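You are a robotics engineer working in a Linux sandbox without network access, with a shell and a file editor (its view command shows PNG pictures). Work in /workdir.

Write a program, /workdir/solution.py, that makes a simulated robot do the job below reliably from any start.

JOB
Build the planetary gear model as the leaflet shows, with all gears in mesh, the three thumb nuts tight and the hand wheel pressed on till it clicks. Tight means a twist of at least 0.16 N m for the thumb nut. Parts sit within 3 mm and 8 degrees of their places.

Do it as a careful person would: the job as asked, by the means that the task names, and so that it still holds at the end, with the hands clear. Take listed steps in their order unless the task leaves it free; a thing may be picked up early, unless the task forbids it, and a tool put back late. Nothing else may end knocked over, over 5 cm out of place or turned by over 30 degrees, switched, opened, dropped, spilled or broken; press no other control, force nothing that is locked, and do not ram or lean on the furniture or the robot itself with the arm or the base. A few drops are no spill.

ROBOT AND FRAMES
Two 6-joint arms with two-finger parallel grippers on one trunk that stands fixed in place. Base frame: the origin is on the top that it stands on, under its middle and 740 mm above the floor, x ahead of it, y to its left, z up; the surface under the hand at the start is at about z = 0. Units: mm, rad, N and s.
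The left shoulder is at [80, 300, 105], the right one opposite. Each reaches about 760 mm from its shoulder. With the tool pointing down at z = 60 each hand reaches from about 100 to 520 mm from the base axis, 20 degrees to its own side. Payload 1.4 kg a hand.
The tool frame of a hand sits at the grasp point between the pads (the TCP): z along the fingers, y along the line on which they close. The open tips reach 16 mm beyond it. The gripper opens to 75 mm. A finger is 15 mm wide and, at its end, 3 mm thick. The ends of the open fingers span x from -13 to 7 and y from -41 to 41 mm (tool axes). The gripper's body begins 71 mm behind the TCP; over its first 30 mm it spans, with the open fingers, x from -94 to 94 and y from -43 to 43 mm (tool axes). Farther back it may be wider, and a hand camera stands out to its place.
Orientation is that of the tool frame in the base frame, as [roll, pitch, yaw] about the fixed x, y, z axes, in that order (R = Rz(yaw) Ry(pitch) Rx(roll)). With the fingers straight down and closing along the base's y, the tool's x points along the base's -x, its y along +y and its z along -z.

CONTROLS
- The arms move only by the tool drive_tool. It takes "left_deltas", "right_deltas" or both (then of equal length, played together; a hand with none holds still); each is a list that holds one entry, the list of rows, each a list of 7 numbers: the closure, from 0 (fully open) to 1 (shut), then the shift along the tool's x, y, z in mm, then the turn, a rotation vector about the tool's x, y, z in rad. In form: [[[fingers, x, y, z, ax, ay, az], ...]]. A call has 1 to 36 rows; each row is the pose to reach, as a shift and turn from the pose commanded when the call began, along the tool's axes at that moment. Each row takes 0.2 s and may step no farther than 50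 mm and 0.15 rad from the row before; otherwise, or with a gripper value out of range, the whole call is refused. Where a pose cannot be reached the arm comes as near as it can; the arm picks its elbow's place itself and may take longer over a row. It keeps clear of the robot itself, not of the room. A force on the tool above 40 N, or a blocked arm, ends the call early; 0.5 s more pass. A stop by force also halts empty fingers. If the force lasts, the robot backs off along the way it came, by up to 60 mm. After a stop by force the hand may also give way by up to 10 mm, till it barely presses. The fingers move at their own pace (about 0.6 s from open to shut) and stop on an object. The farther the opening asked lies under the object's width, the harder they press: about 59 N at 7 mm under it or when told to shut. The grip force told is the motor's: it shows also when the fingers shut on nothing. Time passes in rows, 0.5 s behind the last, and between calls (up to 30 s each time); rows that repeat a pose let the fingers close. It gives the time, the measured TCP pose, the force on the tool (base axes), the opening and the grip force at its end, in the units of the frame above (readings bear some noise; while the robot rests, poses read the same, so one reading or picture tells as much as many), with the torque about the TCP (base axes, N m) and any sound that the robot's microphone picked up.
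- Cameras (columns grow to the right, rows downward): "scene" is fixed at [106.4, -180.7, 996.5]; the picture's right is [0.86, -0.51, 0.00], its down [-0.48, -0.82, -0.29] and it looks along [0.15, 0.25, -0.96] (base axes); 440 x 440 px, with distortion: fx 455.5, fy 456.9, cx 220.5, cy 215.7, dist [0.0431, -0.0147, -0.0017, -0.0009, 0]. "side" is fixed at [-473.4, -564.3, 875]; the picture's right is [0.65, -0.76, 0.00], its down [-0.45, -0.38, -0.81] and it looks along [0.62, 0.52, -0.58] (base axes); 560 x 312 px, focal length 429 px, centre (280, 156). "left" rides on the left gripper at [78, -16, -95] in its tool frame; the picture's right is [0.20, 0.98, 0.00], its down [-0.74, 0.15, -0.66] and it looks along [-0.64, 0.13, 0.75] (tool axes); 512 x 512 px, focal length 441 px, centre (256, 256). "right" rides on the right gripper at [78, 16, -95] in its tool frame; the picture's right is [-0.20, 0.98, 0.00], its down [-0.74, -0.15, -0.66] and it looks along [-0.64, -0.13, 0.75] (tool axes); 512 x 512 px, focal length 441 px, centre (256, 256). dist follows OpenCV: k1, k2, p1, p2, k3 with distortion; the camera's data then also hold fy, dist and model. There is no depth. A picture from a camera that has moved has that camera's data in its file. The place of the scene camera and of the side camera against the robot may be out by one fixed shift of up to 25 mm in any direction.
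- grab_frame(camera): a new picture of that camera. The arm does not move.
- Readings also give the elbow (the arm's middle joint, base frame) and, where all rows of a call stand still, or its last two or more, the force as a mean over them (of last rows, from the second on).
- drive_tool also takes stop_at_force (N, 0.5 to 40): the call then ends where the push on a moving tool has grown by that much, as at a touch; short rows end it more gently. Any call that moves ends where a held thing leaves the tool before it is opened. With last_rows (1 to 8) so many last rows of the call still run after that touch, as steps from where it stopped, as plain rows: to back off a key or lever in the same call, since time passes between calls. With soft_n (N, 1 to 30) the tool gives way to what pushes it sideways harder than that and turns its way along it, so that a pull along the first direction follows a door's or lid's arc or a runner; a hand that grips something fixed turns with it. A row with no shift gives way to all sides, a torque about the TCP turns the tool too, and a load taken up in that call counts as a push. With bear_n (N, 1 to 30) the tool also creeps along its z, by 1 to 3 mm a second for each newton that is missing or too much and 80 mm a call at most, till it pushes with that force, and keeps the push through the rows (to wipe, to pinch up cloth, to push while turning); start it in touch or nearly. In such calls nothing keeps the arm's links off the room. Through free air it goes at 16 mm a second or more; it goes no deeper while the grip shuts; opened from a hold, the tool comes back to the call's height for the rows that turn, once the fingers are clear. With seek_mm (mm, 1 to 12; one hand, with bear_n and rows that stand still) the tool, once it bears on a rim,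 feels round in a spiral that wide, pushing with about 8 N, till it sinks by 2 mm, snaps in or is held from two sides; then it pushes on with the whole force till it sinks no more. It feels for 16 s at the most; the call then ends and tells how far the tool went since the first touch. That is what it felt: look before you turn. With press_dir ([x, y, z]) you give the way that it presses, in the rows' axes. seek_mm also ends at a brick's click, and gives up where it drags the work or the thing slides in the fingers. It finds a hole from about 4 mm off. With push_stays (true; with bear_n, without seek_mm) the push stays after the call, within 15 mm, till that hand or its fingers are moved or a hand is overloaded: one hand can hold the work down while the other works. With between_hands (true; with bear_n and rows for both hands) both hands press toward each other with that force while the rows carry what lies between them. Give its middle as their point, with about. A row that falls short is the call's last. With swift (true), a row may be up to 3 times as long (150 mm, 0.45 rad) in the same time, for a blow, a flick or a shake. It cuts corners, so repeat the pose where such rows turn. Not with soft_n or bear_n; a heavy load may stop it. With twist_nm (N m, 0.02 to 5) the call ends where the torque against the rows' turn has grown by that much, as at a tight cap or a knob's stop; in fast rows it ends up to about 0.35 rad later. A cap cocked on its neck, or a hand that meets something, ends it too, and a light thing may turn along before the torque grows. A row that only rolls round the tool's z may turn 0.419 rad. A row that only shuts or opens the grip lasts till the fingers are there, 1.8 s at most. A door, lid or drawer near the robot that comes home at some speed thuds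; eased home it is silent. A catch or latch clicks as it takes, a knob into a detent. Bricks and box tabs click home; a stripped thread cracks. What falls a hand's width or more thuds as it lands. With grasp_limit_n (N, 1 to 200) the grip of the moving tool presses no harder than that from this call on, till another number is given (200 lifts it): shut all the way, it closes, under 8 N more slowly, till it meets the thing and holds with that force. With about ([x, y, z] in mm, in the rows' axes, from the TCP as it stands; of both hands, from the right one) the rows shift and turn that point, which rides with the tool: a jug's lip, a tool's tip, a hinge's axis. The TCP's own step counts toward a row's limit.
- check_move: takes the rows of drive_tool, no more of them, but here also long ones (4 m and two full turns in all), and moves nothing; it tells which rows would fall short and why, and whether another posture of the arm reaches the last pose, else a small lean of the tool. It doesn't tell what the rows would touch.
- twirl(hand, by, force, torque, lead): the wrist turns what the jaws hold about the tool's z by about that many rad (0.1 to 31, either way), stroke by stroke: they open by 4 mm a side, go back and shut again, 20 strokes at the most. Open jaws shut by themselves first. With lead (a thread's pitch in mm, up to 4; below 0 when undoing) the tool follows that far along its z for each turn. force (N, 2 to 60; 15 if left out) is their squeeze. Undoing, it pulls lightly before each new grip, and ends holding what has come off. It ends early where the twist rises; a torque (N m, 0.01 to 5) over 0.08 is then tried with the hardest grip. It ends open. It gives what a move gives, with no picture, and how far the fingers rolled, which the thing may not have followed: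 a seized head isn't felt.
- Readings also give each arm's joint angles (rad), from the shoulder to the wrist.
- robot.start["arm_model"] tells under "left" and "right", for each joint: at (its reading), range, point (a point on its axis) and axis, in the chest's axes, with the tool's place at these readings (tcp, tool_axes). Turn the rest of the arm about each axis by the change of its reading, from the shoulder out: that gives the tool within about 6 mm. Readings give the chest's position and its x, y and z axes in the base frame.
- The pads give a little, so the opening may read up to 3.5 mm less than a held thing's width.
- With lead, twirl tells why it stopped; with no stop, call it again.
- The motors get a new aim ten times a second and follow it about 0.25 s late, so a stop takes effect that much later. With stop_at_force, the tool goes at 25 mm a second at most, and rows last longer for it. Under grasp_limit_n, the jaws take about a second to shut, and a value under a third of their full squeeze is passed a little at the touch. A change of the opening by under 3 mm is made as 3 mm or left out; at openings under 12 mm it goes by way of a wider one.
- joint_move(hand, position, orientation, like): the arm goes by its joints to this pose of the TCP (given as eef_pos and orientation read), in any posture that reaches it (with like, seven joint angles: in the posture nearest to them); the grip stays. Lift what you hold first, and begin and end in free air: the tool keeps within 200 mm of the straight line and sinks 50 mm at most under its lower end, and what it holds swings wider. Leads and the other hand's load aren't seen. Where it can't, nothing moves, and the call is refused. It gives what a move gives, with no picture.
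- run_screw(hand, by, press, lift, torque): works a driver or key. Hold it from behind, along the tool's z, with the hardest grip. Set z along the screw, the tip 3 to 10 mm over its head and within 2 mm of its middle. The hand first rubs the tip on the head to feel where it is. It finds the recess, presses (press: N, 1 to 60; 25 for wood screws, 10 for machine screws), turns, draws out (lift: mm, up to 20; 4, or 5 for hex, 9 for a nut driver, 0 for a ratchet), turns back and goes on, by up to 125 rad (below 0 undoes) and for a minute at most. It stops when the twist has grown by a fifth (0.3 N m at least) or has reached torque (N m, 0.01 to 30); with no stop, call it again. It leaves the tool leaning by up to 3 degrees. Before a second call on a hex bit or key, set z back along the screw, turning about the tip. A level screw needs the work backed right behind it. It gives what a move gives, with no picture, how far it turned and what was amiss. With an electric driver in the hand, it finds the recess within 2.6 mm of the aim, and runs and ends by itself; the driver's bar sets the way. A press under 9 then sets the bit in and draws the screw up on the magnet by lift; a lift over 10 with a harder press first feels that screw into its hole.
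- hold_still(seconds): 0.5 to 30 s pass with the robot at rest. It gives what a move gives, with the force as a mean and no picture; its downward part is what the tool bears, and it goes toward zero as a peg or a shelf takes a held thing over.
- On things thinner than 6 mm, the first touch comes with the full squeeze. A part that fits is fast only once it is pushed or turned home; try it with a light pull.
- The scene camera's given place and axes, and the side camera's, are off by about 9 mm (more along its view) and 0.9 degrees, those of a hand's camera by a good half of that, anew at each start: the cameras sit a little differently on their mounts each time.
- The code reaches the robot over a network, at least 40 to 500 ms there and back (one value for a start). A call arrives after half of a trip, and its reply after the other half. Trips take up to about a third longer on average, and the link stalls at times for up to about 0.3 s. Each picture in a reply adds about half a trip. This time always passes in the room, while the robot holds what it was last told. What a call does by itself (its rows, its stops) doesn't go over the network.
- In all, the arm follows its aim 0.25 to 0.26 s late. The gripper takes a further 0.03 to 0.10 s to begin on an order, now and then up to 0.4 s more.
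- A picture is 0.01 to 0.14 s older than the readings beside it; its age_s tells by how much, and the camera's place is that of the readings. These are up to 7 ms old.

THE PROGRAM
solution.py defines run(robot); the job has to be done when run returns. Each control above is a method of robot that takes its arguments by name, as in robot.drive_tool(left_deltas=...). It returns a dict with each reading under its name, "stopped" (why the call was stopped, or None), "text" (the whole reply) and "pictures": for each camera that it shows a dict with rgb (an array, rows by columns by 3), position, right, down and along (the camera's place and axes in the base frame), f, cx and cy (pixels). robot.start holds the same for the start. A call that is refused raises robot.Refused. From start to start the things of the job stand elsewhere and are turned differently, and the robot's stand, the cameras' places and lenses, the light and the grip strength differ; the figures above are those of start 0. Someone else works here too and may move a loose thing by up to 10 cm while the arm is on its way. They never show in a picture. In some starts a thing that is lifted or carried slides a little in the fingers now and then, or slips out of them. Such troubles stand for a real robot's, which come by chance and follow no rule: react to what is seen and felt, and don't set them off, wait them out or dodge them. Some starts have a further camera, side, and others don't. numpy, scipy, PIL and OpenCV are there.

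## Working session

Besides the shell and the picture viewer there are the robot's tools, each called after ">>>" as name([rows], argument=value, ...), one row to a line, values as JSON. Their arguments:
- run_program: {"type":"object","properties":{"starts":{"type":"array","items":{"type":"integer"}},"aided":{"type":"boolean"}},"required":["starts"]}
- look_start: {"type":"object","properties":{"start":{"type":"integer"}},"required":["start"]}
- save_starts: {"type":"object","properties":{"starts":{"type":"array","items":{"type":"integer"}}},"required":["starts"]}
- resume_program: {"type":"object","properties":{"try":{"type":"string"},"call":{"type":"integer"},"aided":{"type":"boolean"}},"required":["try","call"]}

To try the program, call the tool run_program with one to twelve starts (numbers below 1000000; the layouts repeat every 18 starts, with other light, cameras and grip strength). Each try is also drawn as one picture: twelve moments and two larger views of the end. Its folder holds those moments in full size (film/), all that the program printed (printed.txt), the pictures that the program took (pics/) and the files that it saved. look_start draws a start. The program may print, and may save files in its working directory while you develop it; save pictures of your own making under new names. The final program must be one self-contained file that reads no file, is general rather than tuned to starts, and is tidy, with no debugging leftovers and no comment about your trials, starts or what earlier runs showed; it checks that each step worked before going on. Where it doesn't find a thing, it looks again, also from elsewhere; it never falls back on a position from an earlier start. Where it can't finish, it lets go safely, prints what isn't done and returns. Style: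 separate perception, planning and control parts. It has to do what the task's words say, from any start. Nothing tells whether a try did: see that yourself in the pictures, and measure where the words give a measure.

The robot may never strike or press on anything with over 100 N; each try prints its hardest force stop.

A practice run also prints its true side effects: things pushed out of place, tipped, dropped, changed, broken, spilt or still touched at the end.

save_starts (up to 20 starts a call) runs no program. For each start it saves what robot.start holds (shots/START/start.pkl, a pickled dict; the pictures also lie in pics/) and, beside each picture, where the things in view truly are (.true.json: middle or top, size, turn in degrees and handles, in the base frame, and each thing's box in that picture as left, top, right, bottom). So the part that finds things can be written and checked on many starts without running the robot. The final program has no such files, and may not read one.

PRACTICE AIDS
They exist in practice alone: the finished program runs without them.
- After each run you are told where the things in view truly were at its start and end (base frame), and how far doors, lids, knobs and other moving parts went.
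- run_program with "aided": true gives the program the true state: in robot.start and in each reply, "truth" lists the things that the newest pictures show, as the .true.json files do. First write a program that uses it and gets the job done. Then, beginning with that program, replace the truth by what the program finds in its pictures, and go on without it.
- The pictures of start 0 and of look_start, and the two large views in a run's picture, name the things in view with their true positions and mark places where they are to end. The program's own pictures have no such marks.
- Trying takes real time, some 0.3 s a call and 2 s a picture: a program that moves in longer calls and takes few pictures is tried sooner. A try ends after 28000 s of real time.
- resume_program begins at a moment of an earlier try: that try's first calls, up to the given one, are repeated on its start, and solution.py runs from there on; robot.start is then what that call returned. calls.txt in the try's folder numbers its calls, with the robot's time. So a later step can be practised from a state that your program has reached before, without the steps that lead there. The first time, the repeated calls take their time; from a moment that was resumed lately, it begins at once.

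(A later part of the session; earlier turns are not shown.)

```bash
cd /workdir && cat src/50_plan.py src/70_survey.py
```

```text
# ======================================================================
# Planning: the leaflet's steps, and how to take and carry each part
# ======================================================================

@dataclass(eq=False)
class Step:
    shape: Shape
    at: np.ndarray          # the part's seat, in the base's frame
    entry: float            # the height of its underside when it first meets its pin
    name: str

    @property
    def force(self):
        """How hard to push the part home; bearings and the wheel are push fits."""
        return 30.0 if self.shape in (BEARING, WHEEL) else 4.0 if self.shape is RING else 7.0

    @property
    def within(self):
        """How well the part has to be centred for it to go on."""
        return 0.45 if self.shape in (PLANET, RING, BRIDGE) else 0.7


def leaflet():
    centre = np.zeros(3)
    posts = [(p, f" on post {k + 1}") for k, p in enumerate(Base.posts)]
    steps = [Step(SPACER, centre, Base.pin_top, "spacer on the centre pin")]
    for shape, places, z, entry in (
            (SPACER, posts, 0, 51), (BEARING, posts, 8, 51), (SUN, [(centre, "")], 8, 28), (PLANET, posts, 8, 20),
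            (RING, [(centre, "")], 0, 20), (SLEEVE, posts, 15, 51), (BRIDGE, [(centre, "")], 33, 51),
            (NUT, posts, 39, 51), (WHEEL, [(centre, "")], 44, 54)):
        steps += [Step(shape, p + z * UP, entry, shape.name + where) for p, where in places]
    return steps


def meshed(shape, seat, mounted):
    """A seat, turned as little as it takes for a gear's teeth to fall between those of its neighbours."""
    if shape not in (PLANET, RING):
        return seat
    turns = [PI / 12 - yaw_of(T) if s is SUN else yaw_of(T) for s, T in mounted if s is (SUN if shape is PLANET else PLANET)]
    planet = np.angle(np.exp(12j * np.array(turns)).sum()) / 12
    wanted = planet if shape is PLANET else planet / 3 + PI / 36
    return seat @ pose(rz(wrap(wanted - yaw_of(seat), shape.period)))


# For each part: the width between the pads, and how high above its underside the fingertips end.
GRIPS = {SPACER: (18.0, 1.5), BEARING: (22.0, -1.5), SUN: (15.8, 22.0), PLANET: (40.0, 2.0), RING: (14.5, 7.0),
         SLEEVE: (13.0, 8.0), BRIDGE: (67.0, -1.5), NUT: (24.0, 5.5), WHEEL: (44.0, 12.5)}
CLEAR = 92.0                # a height above everything on the table
MAST = (0.0, 0.0, -1.0, 48.0, 0.0, 2000.0)
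HAND_BODY = np.array([(x, y, -71) for x in np.linspace(-94, 94, 9) for y in (-43, 43)]
                     + [(x, y, -71) for x in (-94, 100) for y in (-20, 0, 20)] + [(-85, 0, -160)])


def grasps(shape, lean, raised=0.0):
    """Poses of the tool, in the part's frame, in which it can hold the part."""
    width, tips = GRIPS[shape]
    height = (tips + raised + 4 + 5 * abs(np.sin(lean))) * UP
    if shape is RING:
        places = [(58.75 * ray(a), a + s * PI / 2) for a in np.arange(0.5, 36, 2) * PI / 18 for s in (1, -1)]
    elif shape is BRIDGE:
        places = [((47 - width / 2) * ray(a), a + s * PI / 2) for a in np.arange(3) * shape.period for s in (1, -1)]
    else:
        places = [(np.zeros(3), a) for a in (np.arange(0.5, 12) * PI / 6 if shape is PLANET else np.arange(24) * PI / 12)]
    back = 2.0 if shape is PLANET else 0.5
    return [pose(tool_axes(heading, lean), p + height) @ shift(back, 0, 4 - TIP) for p, heading in places]


def finger_points(opening):
    """Points on the outside of the lower fingers."""
    rows = []
    for up, back, thick in ((0, -7, 3), (8, -13, 4.3), (16, -19, 5.6), (28, -30, 7.6), (40, -41, 12.5), (53, -53, 18)):
        rows += [(7, 0, TIP - up), (7, thick, TIP - up), (back / 2, 0.7 * thick, TIP - up), (back, 0, TIP - up), (back, 3, TIP - up)]
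    return np.vstack([on_finger(rows, side, opening) for side in (1, -1)])


def hand_points(opening):
    """Points on the outside of the whole hand."""
    roots = [(x, 25, -52) for x in (6, -20, -45, -70)]
    return np.vstack([finger_points(opening), HAND_BODY] + [on_finger(roots, side, opening) for side in (1, -1)])


WIDEST = 75.0
OPEN_HAND = hand_points(WIDEST)


def opening_for(shape, spare):
    return min(WIDEST, GRIPS[shape][0] + spare)


@dataclass
class Plan:
    hand: "Hand"
    grasp: np.ndarray       # the tool in the part's frame
    goal: np.ndarray        # the part in the world, where it is to go
    cost: float
    relay: bool = False


class Planner:
    def __init__(self, scene, hands):
        self.scene, self.hands = scene, hands
        self.refresh()

    def refresh(self, but=None):
        """Takes note of where things stand now."""
        scene = self.scene
        self.heights = scene.floor.heights()
        self.tubes = [MAST]
        for shape, T in scene.bodies(but):
            lean = np.sin(tilt_of(T))
            for x, y, inner, outer, z0, z1 in shape.tubes():
                outer += (z1 - z0) * lean / 2 + (2.5 if shape in (PLANET, SUN) else 0)
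                middle = apply(T, (x, y, (z0 + z1) / 2))
                self.tubes.append((*middle[:2], inner, outer, 0, middle[2] + (z1 - z0) / 2 + outer * lean + 17 * (shape is WHEEL)))

    def floor(self, points):
        on_base = (np.abs(apply(inverse(self.scene.base.pose), points)[:, :2]) < Base.radius + 1).all(1)
        return np.where(on_base, Base.levels[0], self.scene.floor.at(self.heights, points))

    def clearance(self, tool, opening):
        """How near the hand comes to other things when it goes straight down to this pose."""
        points = apply(tool, hand_points(opening))
        x, y, inner, outer, _, top = np.array(self.tubes).T[:, :, None]
        r = np.hypot(points[:, 0] - x, points[:, 1] - y)
        return np.maximum(np.maximum(r - outer, inner - r), points[:, 2] - top).min()

    def headroom(self, tool, opening, level):
        """How far the fingertips stay above the table, the boards and the slate."""
        points = apply(tool, finger_points(opening + 3)[[0, 1, 3, 4, 30, 31, 33, 34]])
        floor = self.floor(points)
        return (points[:, 2] - (np.maximum(floor, 6) if level in (None, 6) else floor)).min()

    def strain(self, hand, tool, lifts):
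        """A cost of having the tool at this pose and at these heights above it; infinite if it cannot."""
        if tool[1, 3] * hand.inward > 135:
            return np.inf
        margin = np.inf
        for lift in lifts:
            u = hand.arm.readings(shift(z=lift) @ tool)
            margin = min(margin, hand.linkage.margin(u))
            if margin < 0.03:
                return np.inf
        gap = self.scene.room.gap(apply(tool, OPEN_HAND))
        if gap < 3:
            return np.inf
        cramped = max(0.0, 110 - norm(apply(tool, [(85, 0, -70), (-35, 0, -110)])[:, :2] - hand.linkage.foot[:2], axis=1).min())
        return 0.08 / margin + 0.15 * u[5] ** 2 + 8 / gap + (cramped / 30) ** 2

    def crowding(self, tool, opening):
        gap = self.clearance(tool, opening)
        return np.inf if gap < 0.5 else 4 / gap

    def picks(self, hand, thing, lean, avoid):
        """The grasps that a hand can take on a part, with their costs, the best first."""
        shape, found = thing.shape, []
        for k, grasp in enumerate(grasps(shape, lean)):
            tool, opening = thing.pose @ grasp, opening_for(shape, 10)
            raised = max(0.0, 1.2 - self.headroom(tool, opening, thing.level))
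            if raised > 6 or any(side == hand.side and norm(to_twist(inverse(T) @ tool)[3:]) < 0.4 for side, T in avoid):
                continue
            grasp = shift(z=raised) @ grasp
            tool = thing.pose @ grasp
            cost = self.strain(hand, tool, (0, 45)) + 0.5 * raised + 3 * abs(lean) + 2 * tilt_of(tool @ pose(POINTING_DOWN)) ** 2
            if cost < np.inf:
                found.append((cost + self.crowding(tool, opening), grasp))
        for cost, grasp in sorted(found, key=lambda item: item[0]):
            tool = thing.pose @ grasp
            nearer = shift(*4 * ray(bearing_of(hand.linkage.foot - tool[:3, 3]))) @ tool
            if cost < np.inf and hand.admits(nearer) and hand.admits(shift(z=45) @ tool):
                yield cost, grasp

    def put(self, hand, shape, grasp, seat, lift):
        """The best turn of a part on a seat for this grasp: its cost and the part's pose."""
        best = np.inf, seat
        for turn in np.arange(0, 2 * PI - 0.01, max(shape.period, PI / 18) if shape.period else PI / 12):
            goal = seat @ pose(rz(turn))
            tool = goal @ grasp
            if abs(wrap(bearing_of(-tool[:3, 0]) - bearing_of(tool[:3, 3] - hand.linkage.foot))) < 2.2:
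                cost = self.strain(hand, tool, (0, lift))
                if cost < best[0]:
                    best = min(best, (cost + self.crowding(tool, opening_for(shape, 7)), goal), key=lambda item: item[0])
        return best

    def transfer(self, hand, thing, seat, lift, leans, avoid=()):
        """The best way for one hand to bring a part to a seat, or None."""
        plans = []
        for lean in leans:
            for cost, grasp in itertools.islice(self.picks(hand, thing, lean, avoid), 4 if thing.shape in (RING, BRIDGE) else 1):
                if not plans or cost < min(plan.cost for plan in plans):
                    more, goal = self.put(hand, thing.shape, grasp, seat, lift)
                    plans += [Plan(hand, grasp, goal, cost + more)] * int(more < np.inf)
        return min(plans, key=lambda plan: plan.cost, default=None)

    def spare_place(self, shape):
        """A bare place on the table between the arms."""
        floor = self.scene.floor
        points = floor.points[::2, ::2].reshape(-1, 3)
        points = points[(np.abs(points[:, 1]) < 110) & (points[:, 0] > 100) & (points[:, 0] < 330)]
        room = floor.at(floor.room(), points)
        for x, y, _, outer, *_ in self.tubes:
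            room = np.minimum(room, np.hypot(points[:, 0] - x, points[:, 1] - y) - outer)
        room = np.minimum(room, np.abs(apply(inverse(self.scene.base.pose), points)[:, :2]).max(1) - Base.radius)
        merit = np.minimum(room - shape.radius, 40) - 0.1 * np.abs(points[:, 1]) - 0.1 * np.abs(points[:, 0] - 200)
        return shift(*points[merit.argmax(), :2])

    def plan(self, step, seat, thing, avoid=()):
        """How to bring a part to its seat: at once, or else first to a place that both hands reach."""
        self.refresh(but=thing)
        leans = (0.0, 0.2, 0.4, -0.2, -0.4, 0.6)
        upright = step.shape in (NUT, WHEEL)
        lift = max(step.entry, Base.post_top) + 12 - step.at[2]
        plans = [self.transfer(hand, thing, seat, lift, leans[:1] if upright else leans[:4], avoid) for hand in self.hands]
        best = min(filter(None, plans), key=lambda plan: plan.cost, default=None)
        spare = self.spare_place(step.shape)
        if (best is None or best.cost > 6) and norm(spare[:2, 3] - thing.position[:2]) > 70:
            for plan in filter(None, (self.transfer(hand, thing, spare, 30, leans, avoid) for hand in self.hands)):
                plan.cost, plan.relay = plan.cost + 4, True
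                best = plan if best is None or plan.cost < best.cost else best
        return best



# ======================================================================
# Control: looking for things
# ======================================================================

class Scout:
    """Moves the hand cameras about to calibrate the arms and to find the parts."""

    FIND = ((200, 25), (200, 55), (300, 45), (300, 20), (120, 60), (200, 0), (330, 60))
    BASE_VIEWS = ((0, 0, 0, 90), (1.0, 0, 0, 90), (-1.0, 0, 0, 90), (-0.5, 0.3, 0.3, 130), (0.5, 0.3, -0.3, 130), (0, 0.35, 0, 170))
    SWEEP = ((340, 50), (340, 25), (340, 0), (320, -20), (220, -35), (220, 0), (220, 85), (120, 105), (120, 55), (120, 5), (120, -45))

    def __init__(self, scene, hands):
        self.scene, self.hands = scene, hands
        self.needed = []        # the shapes of the parts that are still to be mounted

    def call(self, hand):
        """Has the other hand make room for this one."""
        for other in self.hands:
            if other is not hand:
                other.park()

    def lacking(self, sure=0.2):
        found = [t.shape for t in self.scene.parts if trust(t) > sure]
        return {shape for shape in self.needed if found.count(shape) < self.needed.count(shape)}

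    def look(self, hand, parts=None):
        """Takes a picture and brings the map up to date with it."""
        view = hand.view()
        self.scene.observe(view, [(hand.load.shape, view.tool @ hand.load.pose)] if hand.load else [], parts)
        hand.jitter = view.jitter
        return view

    def visit(self, hand, T, shapes=()):
        if T is not None and (not self.scene.base or -520 < T[1, 3] - self.scene.base.position[1] < 400):
            hand.travel(T)
            view = self.look(hand)
            if shapes and hand.arm in self.scene.greys:
                self.scene.explore(view, shapes)
            view.picture.maps.clear()

    def calibrate(self, hand):
        """Measures the camera's place on the hand, then the arm's errors from views of the base."""
        self.call(hand)
        pictures = []
        for reach, angle in ((220, 10), (130, 40), (130, 5), (200, 25)):
            hand.travel(hand.post(reach, angle))
            pictures.append(Picture(hand.frame()))
        hand.arm.seen_mount = measure_mount(pictures, hand.side, hand.opening)
        hand.arm.set(hand.arm.x)
        for reach, angle in self.FIND * 2:
            if hand.arm not in self.scene.greys:
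                self.visit(hand, hand.post(reach, angle))
        if hand.arm not in self.scene.greys:
            raise Trouble(f"the {hand.side} camera does not find the base")
        for view in self.BASE_VIEWS:
            self.visit(hand, hand.lookout(self.scene.base.position, *view))

    def survey(self):
        for hand in self.hands:
            self.calibrate(hand)
            for reach, angle in self.SWEEP:
                self.visit(hand, hand.post(reach, angle))
        for view in self.scene.map.views:
            view.picture.rebalance(view.arm.balance)
            self.scene.observe(view)
            self.scene.explore(view, LOOKS)
            view.picture.maps.clear()
        self.scene.weed()
        self.scene.settle()
```

```bash
cd /workdir && cat src/20_shapes.py src/40_map.py
```

```text
# ======================================================================
# Shapes: what the parts look like. An edge is a row of (point, tangent).
# ======================================================================

def line(a, b, step):
    a, b = np.array(a, float), np.array(b, float)
    length = norm(b - a)
    n = max(1, int(round(length / step)))
    return np.c_[a + (np.arange(n)[:, None] + 0.5) / n * (b - a), np.tile((b - a) / length, (n, 1))]


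def arc(r, z, step, middle=0.0, span=2 * PI, centre=(0, 0)):
    n = max(1, int(round(r * span / step)))
    a = middle + ((np.arange(n) + 0.5) / n - 0.5) * span
    return np.c_[centre[0] + r * np.cos(a), centre[1] + r * np.sin(a), z + 0 * a, -np.sin(a), np.cos(a), 0 * a]


def near_arc(r, z, step, eye, centre=(0, 0), far=False):
    return arc(r, z, step, bearing_of(eye[:2] - centre) + PI * far, 2.7, centre)


def flanks(r, z0, z1, step, eye, centre=(0, 0)):
    """The two lines along which a cylinder's side turns out of sight."""
    d = eye[:2] - centre
    half = np.arccos(min(1, r / max(norm(d), 1e-6)))
    a, b = (np.r_[centre, 0] + r * ray(bearing_of(d) + s * half) for s in (1, -1))
    return np.r_[line(a + z0 * UP, a + z1 * UP, step), line(b + z1 * UP, b + z0 * UP, step)]


def repeated(edges, count):
    turns = [rz(2 * PI * k / count).T for k in range(count)]
    return np.vstack([np.c_[edges[:, :3] @ R, edges[:, 3:] @ R] for R in turns])


def teeth(count, root, tip, root_half, tip_half, z, step):
    """The face outline of a gear that has a tooth on its x axis."""
    return repeated(np.r_[
        line((root, -root_half, z), (tip, -tip_half, z), step), line((tip, tip_half, z), (root, root_half, z), step),
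        arc(np.hypot(root, root_half), z, step, PI / count, 2 * PI / count - 2.6 * root_half / root)], count)


def behind_tubes(points, eye, tubes):
    """Which points are hidden by upright tubes (x, y, inner radius, outer radius, bottom, top)."""
    x, y, inner, outer, z0, z1 = np.array(tubes, float).T[:, :, None]
    d = eye - points
    rise = np.where(np.abs(d[:, 2]) < 1e-6, 1e-6, d[:, 2])
    s0, s1 = np.clip(np.sort([(z0 - points[:, 2]) / rise, (z1 - points[:, 2]) / rise], 0), 0, 1)
    ox, oy = points[:, 0] - x, points[:, 1] - y
    nearest = np.clip(-(ox * d[:, 0] + oy * d[:, 1]) / (d[:, 0] ** 2 + d[:, 1] ** 2 + 1e-9), s0, s1)
    r0, r1, least = (np.hypot(ox + s * d[:, 0], oy + s * d[:, 1]) for s in (s0, s1, nearest))
    return ((s1 > s0) & (least < outer) & (np.maximum(r0, r1) > inner)).any(0)


class Shape:
    name = ""
    radius = height = 0.0
    period = 0.0            # the turn that maps it onto itself; 0 if it is round
    levels = (0.0, 6.0)     # heights at which it may rest: table and parts board
    face = None             # height of the face by which it is found, if not the top
    dark = False            # whether it is darker than anything behind it

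    def tubes(self):
        """Tubes that make up the body."""
        return [(0, 0, -1, self.radius, 0, self.height)]

    def edges(self, eye, step):
        raise NotImplementedError

    def steady_edges(self, eye, step):
        """The edges that stay where they are when the part turns on its seat."""
        return self.edges(eye, step)

    def hides(self, points, eye, grow):
        return behind_tubes(points, eye, np.array(self.tubes()) + np.array([0, 0, -1, 1, -1, 1]) * grow)

    def outline(self, eye, step):
        edges = self.edges(eye, step)
        return edges[~self.hides(edges[:, :3], eye, -0.6)]


class Bush(Shape):
    """A round part with a bore. Its full width begins at `foot`; `circles` (radius, height) are seen on it."""

    def __init__(self, name, radius, height, circles, foot=0.0, levels=Shape.levels):
        self.name, self.radius, self.height = name, radius, height
        self.circles, self.foot, self.levels = circles, foot, levels

    def tubes(self):
        return [(0, 0, 4.3, self.radius, self.foot, self.height)]

    def edges(self, eye, step):
        r, h = self.radius, self.height
        return np.vstack([arc(r, h, step), near_arc(r, self.foot, step, eye), flanks(r, self.foot + 0.5, h - 0.5, step, eye)]
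                         + [arc(r, z, step) for r, z in self.circles])


class Planet(Shape):
    name, radius, height, period = "planet gear", 20.5, 12.0, PI / 6
    tooth = (14.42, 20.15, 1.85, 0.69)
    bore = 7.45

    def tubes(self):
        return [(0, 0, self.bore, 18.0, 0, self.height)]

    def edges(self, eye, step):
        return np.r_[teeth(12, *self.tooth, self.height, step), self.steady_edges(eye, step)]

    def steady_edges(self, eye, step):
        return arc(self.bore, self.height, step)


class Sun(Shape):
    name, radius, height, period, face = "sun gear", 20.5, 46.0, PI / 6, 12.0
    shaft, shoulder, stub, crown = 7.9, 36.0, 4.9, 3.8

    def tubes(self):
        return [(0, 0, -1, 18.0, 0, self.face), (0, 0, -1, self.shaft + 0.3, 0, self.shoulder),
                (0, 0, -1, self.stub, 0, self.height - 0.6)]

    def edges(self, eye, step):
        return np.r_[teeth(12, *Planet.tooth, self.face, step), self.steady_edges(eye, step)]

    def steady_edges(self, eye, step):
        steep = eye[2] - self.height > norm(eye[:2])
        return np.r_[near_arc(self.shaft, self.face, step, eye),
                     flanks(self.shaft, self.face + 1, self.shoulder - 1, step, eye),
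                     flanks(self.stub, self.shoulder + 1, self.height - 1.5, step, eye),
                     near_arc(*((self.stub, self.height - 1.1) if steep else (self.crown, self.height)), step, eye, far=True)]


class Ring(Shape):
    name, radius, height, period = "ring gear", 66.0, 20.0, PI / 18
    tooth = (57.2, 53.6, 2.62, 1.05)

    def tubes(self):
        return [(0, 0, 54.0, self.radius, 0, self.height)]

    def edges(self, eye, step):
        r, h = self.radius, self.height
        return np.r_[arc(r, h, step), near_arc(r, 0, step, eye), flanks(r, 1, h - 1, step, eye),
                     teeth(36, *self.tooth, h, step)]

    def steady_edges(self, eye, step):
        return np.zeros((0, 6))


class Bridge(Shape):
    name, radius, height, period, levels = "bridge", 47.0, 6.0, 2 * PI / 3, (0.0, 6.0, 20.0)
    span, end, crotch, hole, bore = 36.0, 11.0, 17.2, 4.15, 8.3

    def tubes(self):
        return [(0, 0, self.bore, 17.0, 0, self.height)] + [
            (*r * ray(k * self.period)[:2], inner, 11.5, 0, self.height)
            for k in range(3) for r, inner in ((22, -1), (self.span, self.hole))]

    def rim(self, z, step):
        corner = self.crotch * ray(PI / 3)
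        d = corner - self.span * ray(0)
        half = bearing_of(d) - np.arccos(self.end / norm(d))
        a, b = corner + z * UP, self.span * ray(0) + self.end * ray(half) + z * UP
        mirror = np.array([1, -1, 1])
        return repeated(np.r_[line(a * mirror, b * mirror, step), arc(self.end, z, step, 0, 2 * half, (self.span, 0)),
                              line(b, a, step)], 3)

    def edges(self, eye, step):
        low = self.rim(0, step)
        sight = (eye - low[:, :3]) / norm(eye)
        return np.r_[self.rim(self.height, step), low[np.cross(sight, low[:, 3:])[:, 2] > 0.25],
                     repeated(arc(self.hole, self.height, step, centre=(self.span, 0)), 3), arc(self.bore, self.height, step)]


class Wheel(Shape):
    name, radius, height, foot = "hand wheel", 21.9, 22.0, 13.3
    flat, shoulder = 21.25, 21.25

    def tubes(self):
        return [(0, 0, -1, self.radius, self.foot, self.height), (0, 0, -1, 10.0, 0, self.foot)]

    def edges(self, eye, step):
        return np.r_[near_arc(self.flat, self.height, step, eye, far=True), near_arc(self.radius, self.shoulder, step, eye),
                     near_arc(self.radius, self.foot, step, eye), flanks(self.radius, self.foot, self.shoulder, step, eye)]


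class Base(Shape):
    """The slate with its pins. Its frame lies in the middle of its top, x toward a post."""
    name, radius, height, period, levels = "base", 75.0, 0.0, 2 * PI, (25.0,)
    bevel, shank, thread, post_top, thread_foot, pin_top = 1.35, 3.75, 4.03, 51.0, 36.4, 28.0
    posts = [36.0 * ray(k * 2 * PI / 3) for k in range(3)]

    def __init__(self):
        self.mounted = []       # (shape, pose) of the parts that are on it

    def tubes(self):
        pins = [(*p[:2], -1, self.shank, 0, self.post_top - 1) for p in self.posts] + [(0, 0, -1, self.shank, 0, self.pin_top - 2)]
        return pins + [(*apply(T, (x, y, 0))[:2], inner, outer, z0 + T[2, 3], z1 + T[2, 3])
                       for shape, T in self.mounted for x, y, inner, outer, z0, z1 in shape.tubes()]

    def edges(self, eye, step):
        edges = []
        for k in range(4):
            R = rz(k * PI / 2)
            reach, z = (self.radius, -self.bevel) if eye @ R[:, 0] - self.radius + eye[2] > 0 else (self.radius - self.bevel, 0)
            edges.append(line(R @ (reach, -73, z), R @ (reach, 73, z), 2 * step))
        for c in (p[:2] for p in self.posts):
            edges += [flanks(self.shank, 2, self.thread_foot - 1, 2 * step, eye, c), near_arc(self.shank, 0, step, eye, c),
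                      flanks(self.thread, self.thread_foot + 1, self.post_top - 2, step, eye, c),
                      near_arc(self.thread, self.thread_foot, step, eye, c), arc(3.0, self.post_top, step, centre=c)]
        edges += [flanks(self.shank, 2, self.pin_top - 3, 2 * step, eye), near_arc(self.shank, 0, step, eye),
                  near_arc(self.shank, self.pin_top - 1.9, step, eye), arc(2.3, self.pin_top, step)]
        for shape, T in self.mounted:
            own = shape.steady_edges(apply(inverse(T), eye), step * (1 if shape is SUN else 2))
            edges.append(np.c_[apply(T, own[:, :3]), own[:, 3:] @ T[:3, :3].T])
        return np.vstack(edges)


class Bench(Shape):
    """The near corner of the wooden bench to the left of the table. Its frame lies on top of that corner."""
    name, radius, period, top, thickness = "bench", 100.0, 2 * PI, 117.0, 32.0

    def outline(self, eye, step):
        return np.vstack([line((0, 0, z), (*end, z), 2 * step) for z in (0, -self.thickness) for end in ((220, 0), (0, 130))])


SPACER = Bush("spacer", 9.08, 8.0, [(4.08, 7.35)], foot=0.15)
BEARING = Bush("bearing", 11.05, 7.0, [(9.3, 7.0), (6.0, 7.0)], levels=(0.0, 6.0, 14.0))
SLEEVE = Bush("sleeve", 6.5, 18.0, [(4.6, 18.0)])
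NUT = Bush("thumb nut", 12.15, 15.0, [(3.95, 15.0)], foot=5.1)
PLANET, SUN, RING, BRIDGE, WHEEL = Planet(), Sun(), Ring(), Bridge(), Wheel()

# Corners of the finger on the tool's +y side; y is counted from its pad.
FINGER = np.array([[-52.1, 2.5, -37.3], [-17.95, 0.1, 0.2], [-4.96, 0.07, 14.7], [5.55, 0, 14.4],
                   [6.0, 2.7, 15.3], [6.1, 7.6, -12.4], [6.4, 23.0, -49.6], [6.2, 3.0, -55.0]])
FINGER_ROOT = np.array([[6, 0, -70], [6, 26, -70], [-70, 0, -60], [-70, 20, -60], [6, 0, -12]])
TIP = 16.0


def on_finger(points, side, opening):
    return np.asarray(points, float) * (1, side, 1) + (0, side * opening / 2, 0)


class Fingers(Shape):
    dark = True

    def __init__(self, opening):
        self.opening = opening

    def outline(self, eye, step):
        edges = []
        for side in (1, -1):
            corner = on_finger(FINGER, side, self.opening)
            outside = side * eye[1] - self.opening / 2
            pairs = [(3, 4), (4, 5), (5, 6)] + [(0, 1), (1, 2), (2, 3)] * int(outside < -4) + [(7, 3)] * int(outside > 3)
            for a, b in (corner[list(pair[::side])] for pair in pairs):
                edges.append(line(a + 0.08 * (b - a), b - 0.08 * (b - a), step * (1 if min(a[2], b[2]) > 0 else 2.5)))
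        return np.vstack(edges)


# ======================================================================
# Perception: one estimate of the arms' true kinematics and of where things lie
# ======================================================================

class ArmModel:
    """An arm's linkage with the errors that its readings do not show."""

    SPREAD = dict(offset=[0.05] * 6, gain=[0.01] * 6, sag=[1e-6, 0.005, 0.005, 0.015, 0.02, 1e-6], play=[0.002] * 6,
                  stretch=[1.5] * 3, foot=[15, 15, 15, 0.007, 0.007], mount=[0.4, 0.3, 0.4, 0.002, 0.002, 0.002])
    SIGMA = np.concatenate(list(SPREAD.values()))
    MIDDLE = np.array([0.0, -1.0, 1.3, -0.3, 0.0, 0.0])
    PLAY = 0.0015

    def __init__(self, linkage, side, mount):
        self.linkage, self.side, self.seen_mount = linkage, side, mount
        self.balance = np.ones(3)       # gains that make grey things grey in its camera
        self.set(np.zeros(len(self.SIGMA)))

    def set(self, x):
        self.x = x
        parts = np.split(x * self.SIGMA, np.cumsum([len(v) for v in self.SPREAD.values()])[:-1])
        self.offset, self.gain, self.sag, self.play, self.stretch, foot, mount = parts
        self.stand = shift(*self.linkage.foot) @ from_twist(np.r_[foot, 0]) @ shift(*-self.linkage.foot)
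        self.mount = self.seen_mount @ from_twist(mount)

    def load(self, u):
        """The torque of the arm's own weight about each joint, roughly, in N m."""
        T, axes, points = self.linkage.chain(u)
        centres = np.r_[(points[1:4] + points[2:5]) / 2, [0.7 * points[5] + 0.3 * T[:3, 3]]]
        carried = np.array([1.2, 1.0, 0.5, 1.0]) * (np.array([1, 2, 3, 5]) >= np.arange(6)[:, None])
        lever = carried @ centres - carried.sum(1)[:, None] * points
        return np.sum(np.cross(lever, -0.00981 * UP) * axes, 1)

    def joint_error(self, u, slack, load):
        return self.offset + self.gain * (u - self.MIDDLE) + self.sag * load + self.play * slack

    def tool(self, u, slack):
        """The tool's true pose at these joint readings; `slack` (-1 to 1) tells which way each joint last moved."""
        return self.stand @ self.linkage.chain(u + self.joint_error(u, slack, self.load(u)), self.stretch)[0]

    def readings(self, T, slack=0.0):
        """The joint readings at which the tool is truly at T, or None."""
        true = u = self.linkage.angles(inverse(self.stand) @ T, self.stretch)
        if true is None:
            return None
        for _ in range(2):
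            u = true - self.joint_error(u, slack, self.load(u))
        return u

    def camera(self, u, slack, load):
        """The camera's pose, and how the errors move it (as twists in the world's frame)."""
        T, axes, points = self.linkage.chain(u + self.joint_error(u, slack, load), self.stretch)
        C = self.stand @ T @ self.mount
        joints = np.c_[np.cross(points, axes), axes].T
        links = np.diff(points[1:5], axis=0)
        arm = np.c_[joints, joints * (u - self.MIDDLE), joints * load, joints * slack,
                    np.c_[links / norm(links, axis=1)[:, None], np.zeros((3, 3))].T]
        J = np.c_[adjoint(self.stand) @ arm, adjoint(shift(*self.linkage.foot))[:, :5], adjoint(C)]
        return C, J * self.SIGMA


@dataclass(eq=False)
class Thing:
    shape: Shape
    pose: np.ndarray
    level: float = None     # the height of what it lies flat on, if that is known
    scores: dict = field(default_factory=dict)

    @property
    def position(self):
        return self.pose[:3, 3]


@dataclass(eq=False)
class View:
    """One picture: the arm's state, what was fitted in it, and the error that is the picture's own."""
    arm: ArmModel
    u: np.ndarray
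    slack: np.ndarray
    picture: Picture
    fits: dict = field(default_factory=dict)
    jitter: np.ndarray = field(default_factory=lambda: np.zeros(6))
    number: object = field(default_factory=object)

    @property
    def tool(self):
        return self.arm.tool(self.u, self.slack) @ from_twist(self.jitter)

    @property
    def camera(self):
        return self.tool @ self.arm.mount


class Map:
    """Least-squares estimate over all views. Older views are folded into a Gaussian prior."""

    JITTER = information(0.35, 0.35, 0.35, 0.0018, 0.0018, 0.0018)
    FLOOR = np.diag([0.05, 0.05, 0.05, 0.002, 0.002, 0.002]) ** 2

    def __init__(self, arms):
        self.arms, self.things, self.views = list(arms), [], []
        size = len(self.arms) * len(ArmModel.SIGMA)
        self.H, self.b, self.covariance = np.eye(size), np.zeros(size), np.eye(size)
        self.anchors = {}

    def columns(self, item):
        n = len(ArmModel.SIGMA)
        if isinstance(item, ArmModel):
            return n * self.arms.index(item) + np.arange(n)
        return n * len(self.arms) + 6 * self.things.index(item) + np.arange(6)

    def add(self, shape, T, spread=(30, 30, 30, 0.5, 0.5, 0.5)):
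        thing = Thing(shape, T, shape.levels[0] if isinstance(shape, Base) else None)
        self.things.append(thing)
        self.anchors[thing] = T
        self.H, self.b, self.covariance = np.pad(self.H, (0, 6)), np.pad(self.b, (0, 6)), np.pad(self.covariance, (0, 6))
        self.H[-6:, -6:], self.covariance[-6:, -6:] = information(*spread), np.diag(np.square(spread))
        return thing

    def remove(self, thing):
        """Drops a thing, but keeps what it has told about the arms."""
        if any(thing in view.fits for view in self.views):
            self.fold()
        out = self.columns(thing)
        self.add_rest(thing, self.H, self.b, self.state()[out])
        keep = np.setdiff1d(np.arange(len(self.b)), out)
        gain = self.H[np.ix_(keep, out)] @ np.linalg.inv(self.H[np.ix_(out, out)])
        self.H, self.b = self.H[np.ix_(keep, keep)] - gain @ self.H[np.ix_(out, keep)], self.b[keep] - gain @ self.b[out]
        self.covariance = self.covariance[np.ix_(keep, keep)]
        self.things.remove(thing)
        del self.anchors[thing]

    def state(self):
        return np.concatenate([arm.x for arm in self.arms] + [to_twist(inverse(self.anchors[t]) @ t.pose) for t in self.things])

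    def add_rest(self, thing, H, b, at=np.zeros(6)):
        """Adds the belief that a thing lies flat on its level; `at` is the state in which it has its present pose."""
        if thing.level is not None:
            R = thing.pose[:3, :3]
            J = np.zeros((3, 6))
            J[0, :3], J[1:, 3:] = R[2] / 0.25, -(R @ skew(UP))[:2] / 0.002
            miss = np.r_[(thing.level - thing.position[2]) / 0.25, -R[:2, 2] / 0.002]
            c = self.columns(thing)
            H[np.ix_(c, c)] += J.T @ J
            b[c] += J.T @ (miss + J @ at)

    def choose_levels(self, H, b):
        """Decides from the pictures alone which parts lie flat, and on what."""
        covariance = np.linalg.inv(H)
        step = covariance @ b
        for thing in (t for t in self.things if not isinstance(t.shape, Base)):
            c = self.columns(thing)
            T = thing.pose @ from_twist(step[c])
            doubt = np.sqrt(np.diag(covariance)[c])
            level = min(thing.shape.levels, key=lambda z: abs(z - T[2, 3]))
            flat = doubt[2] < 1.3 and abs(level - T[2, 3]) < 2 and tilt_of(T) < 0.035 + 2 * min(norm(doubt[3:5]), 0.025)
            thing.level = level if flat else None

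    def equations(self, view):
        """The normal equations of a view: over its jitter, then its arm and its things."""
        C, arm = view.arm.camera(view.u, view.slack, view.arm.load(view.u))
        moves = np.c_[adjoint(C @ inverse(view.arm.mount)), arm]
        C = view.camera
        n = moves.shape[1]
        H, b = np.zeros((n + 6 * len(view.fits),) * 2), np.zeros(n + 6 * len(view.fits))
        for k, (thing, fit) in enumerate(view.fits.items()):
            soften = np.linalg.inv(np.eye(6) + fit.H @ self.FLOOR)
            Hk, bk = soften @ fit.H, soften @ fit.b
            error = to_twist(inverse(fit.pose) @ inverse(C) @ thing.pose)
            weight = 1 / np.sqrt(1 + error @ Hk @ error / 30)
            J = np.c_[-adjoint(inverse(thing.pose)) @ moves, np.eye(6)]
            c = np.r_[:n, n + 6 * k:n + 6 * k + 6]
            H[np.ix_(c, c)] += weight * J.T @ Hk @ J
            b[c] += weight * J.T @ (bk - Hk @ error)
        weight = 1 / (1 + view.jitter @ self.JITTER @ view.jitter / 50)
        H[:6, :6] += weight * self.JITTER
        b[:6] -= weight * self.JITTER @ view.jitter
        own = np.linalg.solve(H[:6, :6], np.c_[H[:6, 6:], b[:6]])
        columns = np.concatenate([self.columns(item) for item in [view.arm, *view.fits]])
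        return columns, H[6:, 6:] - H[6:, :6] @ own[:, :-1], b[6:] - H[6:, :6] @ own[:, -1], own

    def solve(self, rounds=2):
        for _ in range(rounds):
            H, b = self.H.copy(), self.b - self.H @ self.state()
            parts = [self.equations(view) for view in self.views]
            for c, Hv, bv, _ in parts:
                H[np.ix_(c, c)] += Hv
                b[c] += bv
            for thing in (t for t in self.things if isinstance(t.shape, Base)):
                self.add_rest(thing, H, b)
            self.choose_levels(H, b)
            for thing in (t for t in self.things if not isinstance(t.shape, Base)):
                self.add_rest(thing, H, b)
            step = np.linalg.solve(H, b)
            for arm in self.arms:
                arm.set(arm.x + step[self.columns(arm)])
            for thing in self.things:
                thing.pose = thing.pose @ from_twist(step[self.columns(thing)])
            for view, (c, _, _, own) in zip(self.views, parts):
                view.jitter = view.jitter + own[:, -1] - own[:, :-1] @ step[c]
        self.covariance = np.linalg.inv(H)

    def fold(self):
        """Moves all open views into the prior."""
        self.b = self.b - self.H @ self.state()
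        self.anchors = {thing: thing.pose for thing in self.things}
        for c, Hv, bv, _ in map(self.equations, self.views):
            self.H[np.ix_(c, c)] += Hv
            self.b[c] += bv
        self.b += self.H @ self.state()
        self.views = []

    def doubt(self, view, thing):
        """Covariance of a thing's pose against a view's camera, in the thing's frame."""
        C, arm = view.arm.camera(view.u, view.slack, view.arm.load(view.u))
        back = adjoint(inverse(thing.pose))
        J, K = np.c_[-back @ arm, np.eye(6)], back @ adjoint(C @ inverse(view.arm.mount))
        c = np.r_[self.columns(view.arm), self.columns(thing)]
        return J @ self.covariance[np.ix_(c, c)] @ J.T + K @ np.linalg.inv(self.JITTER) @ K.T
```

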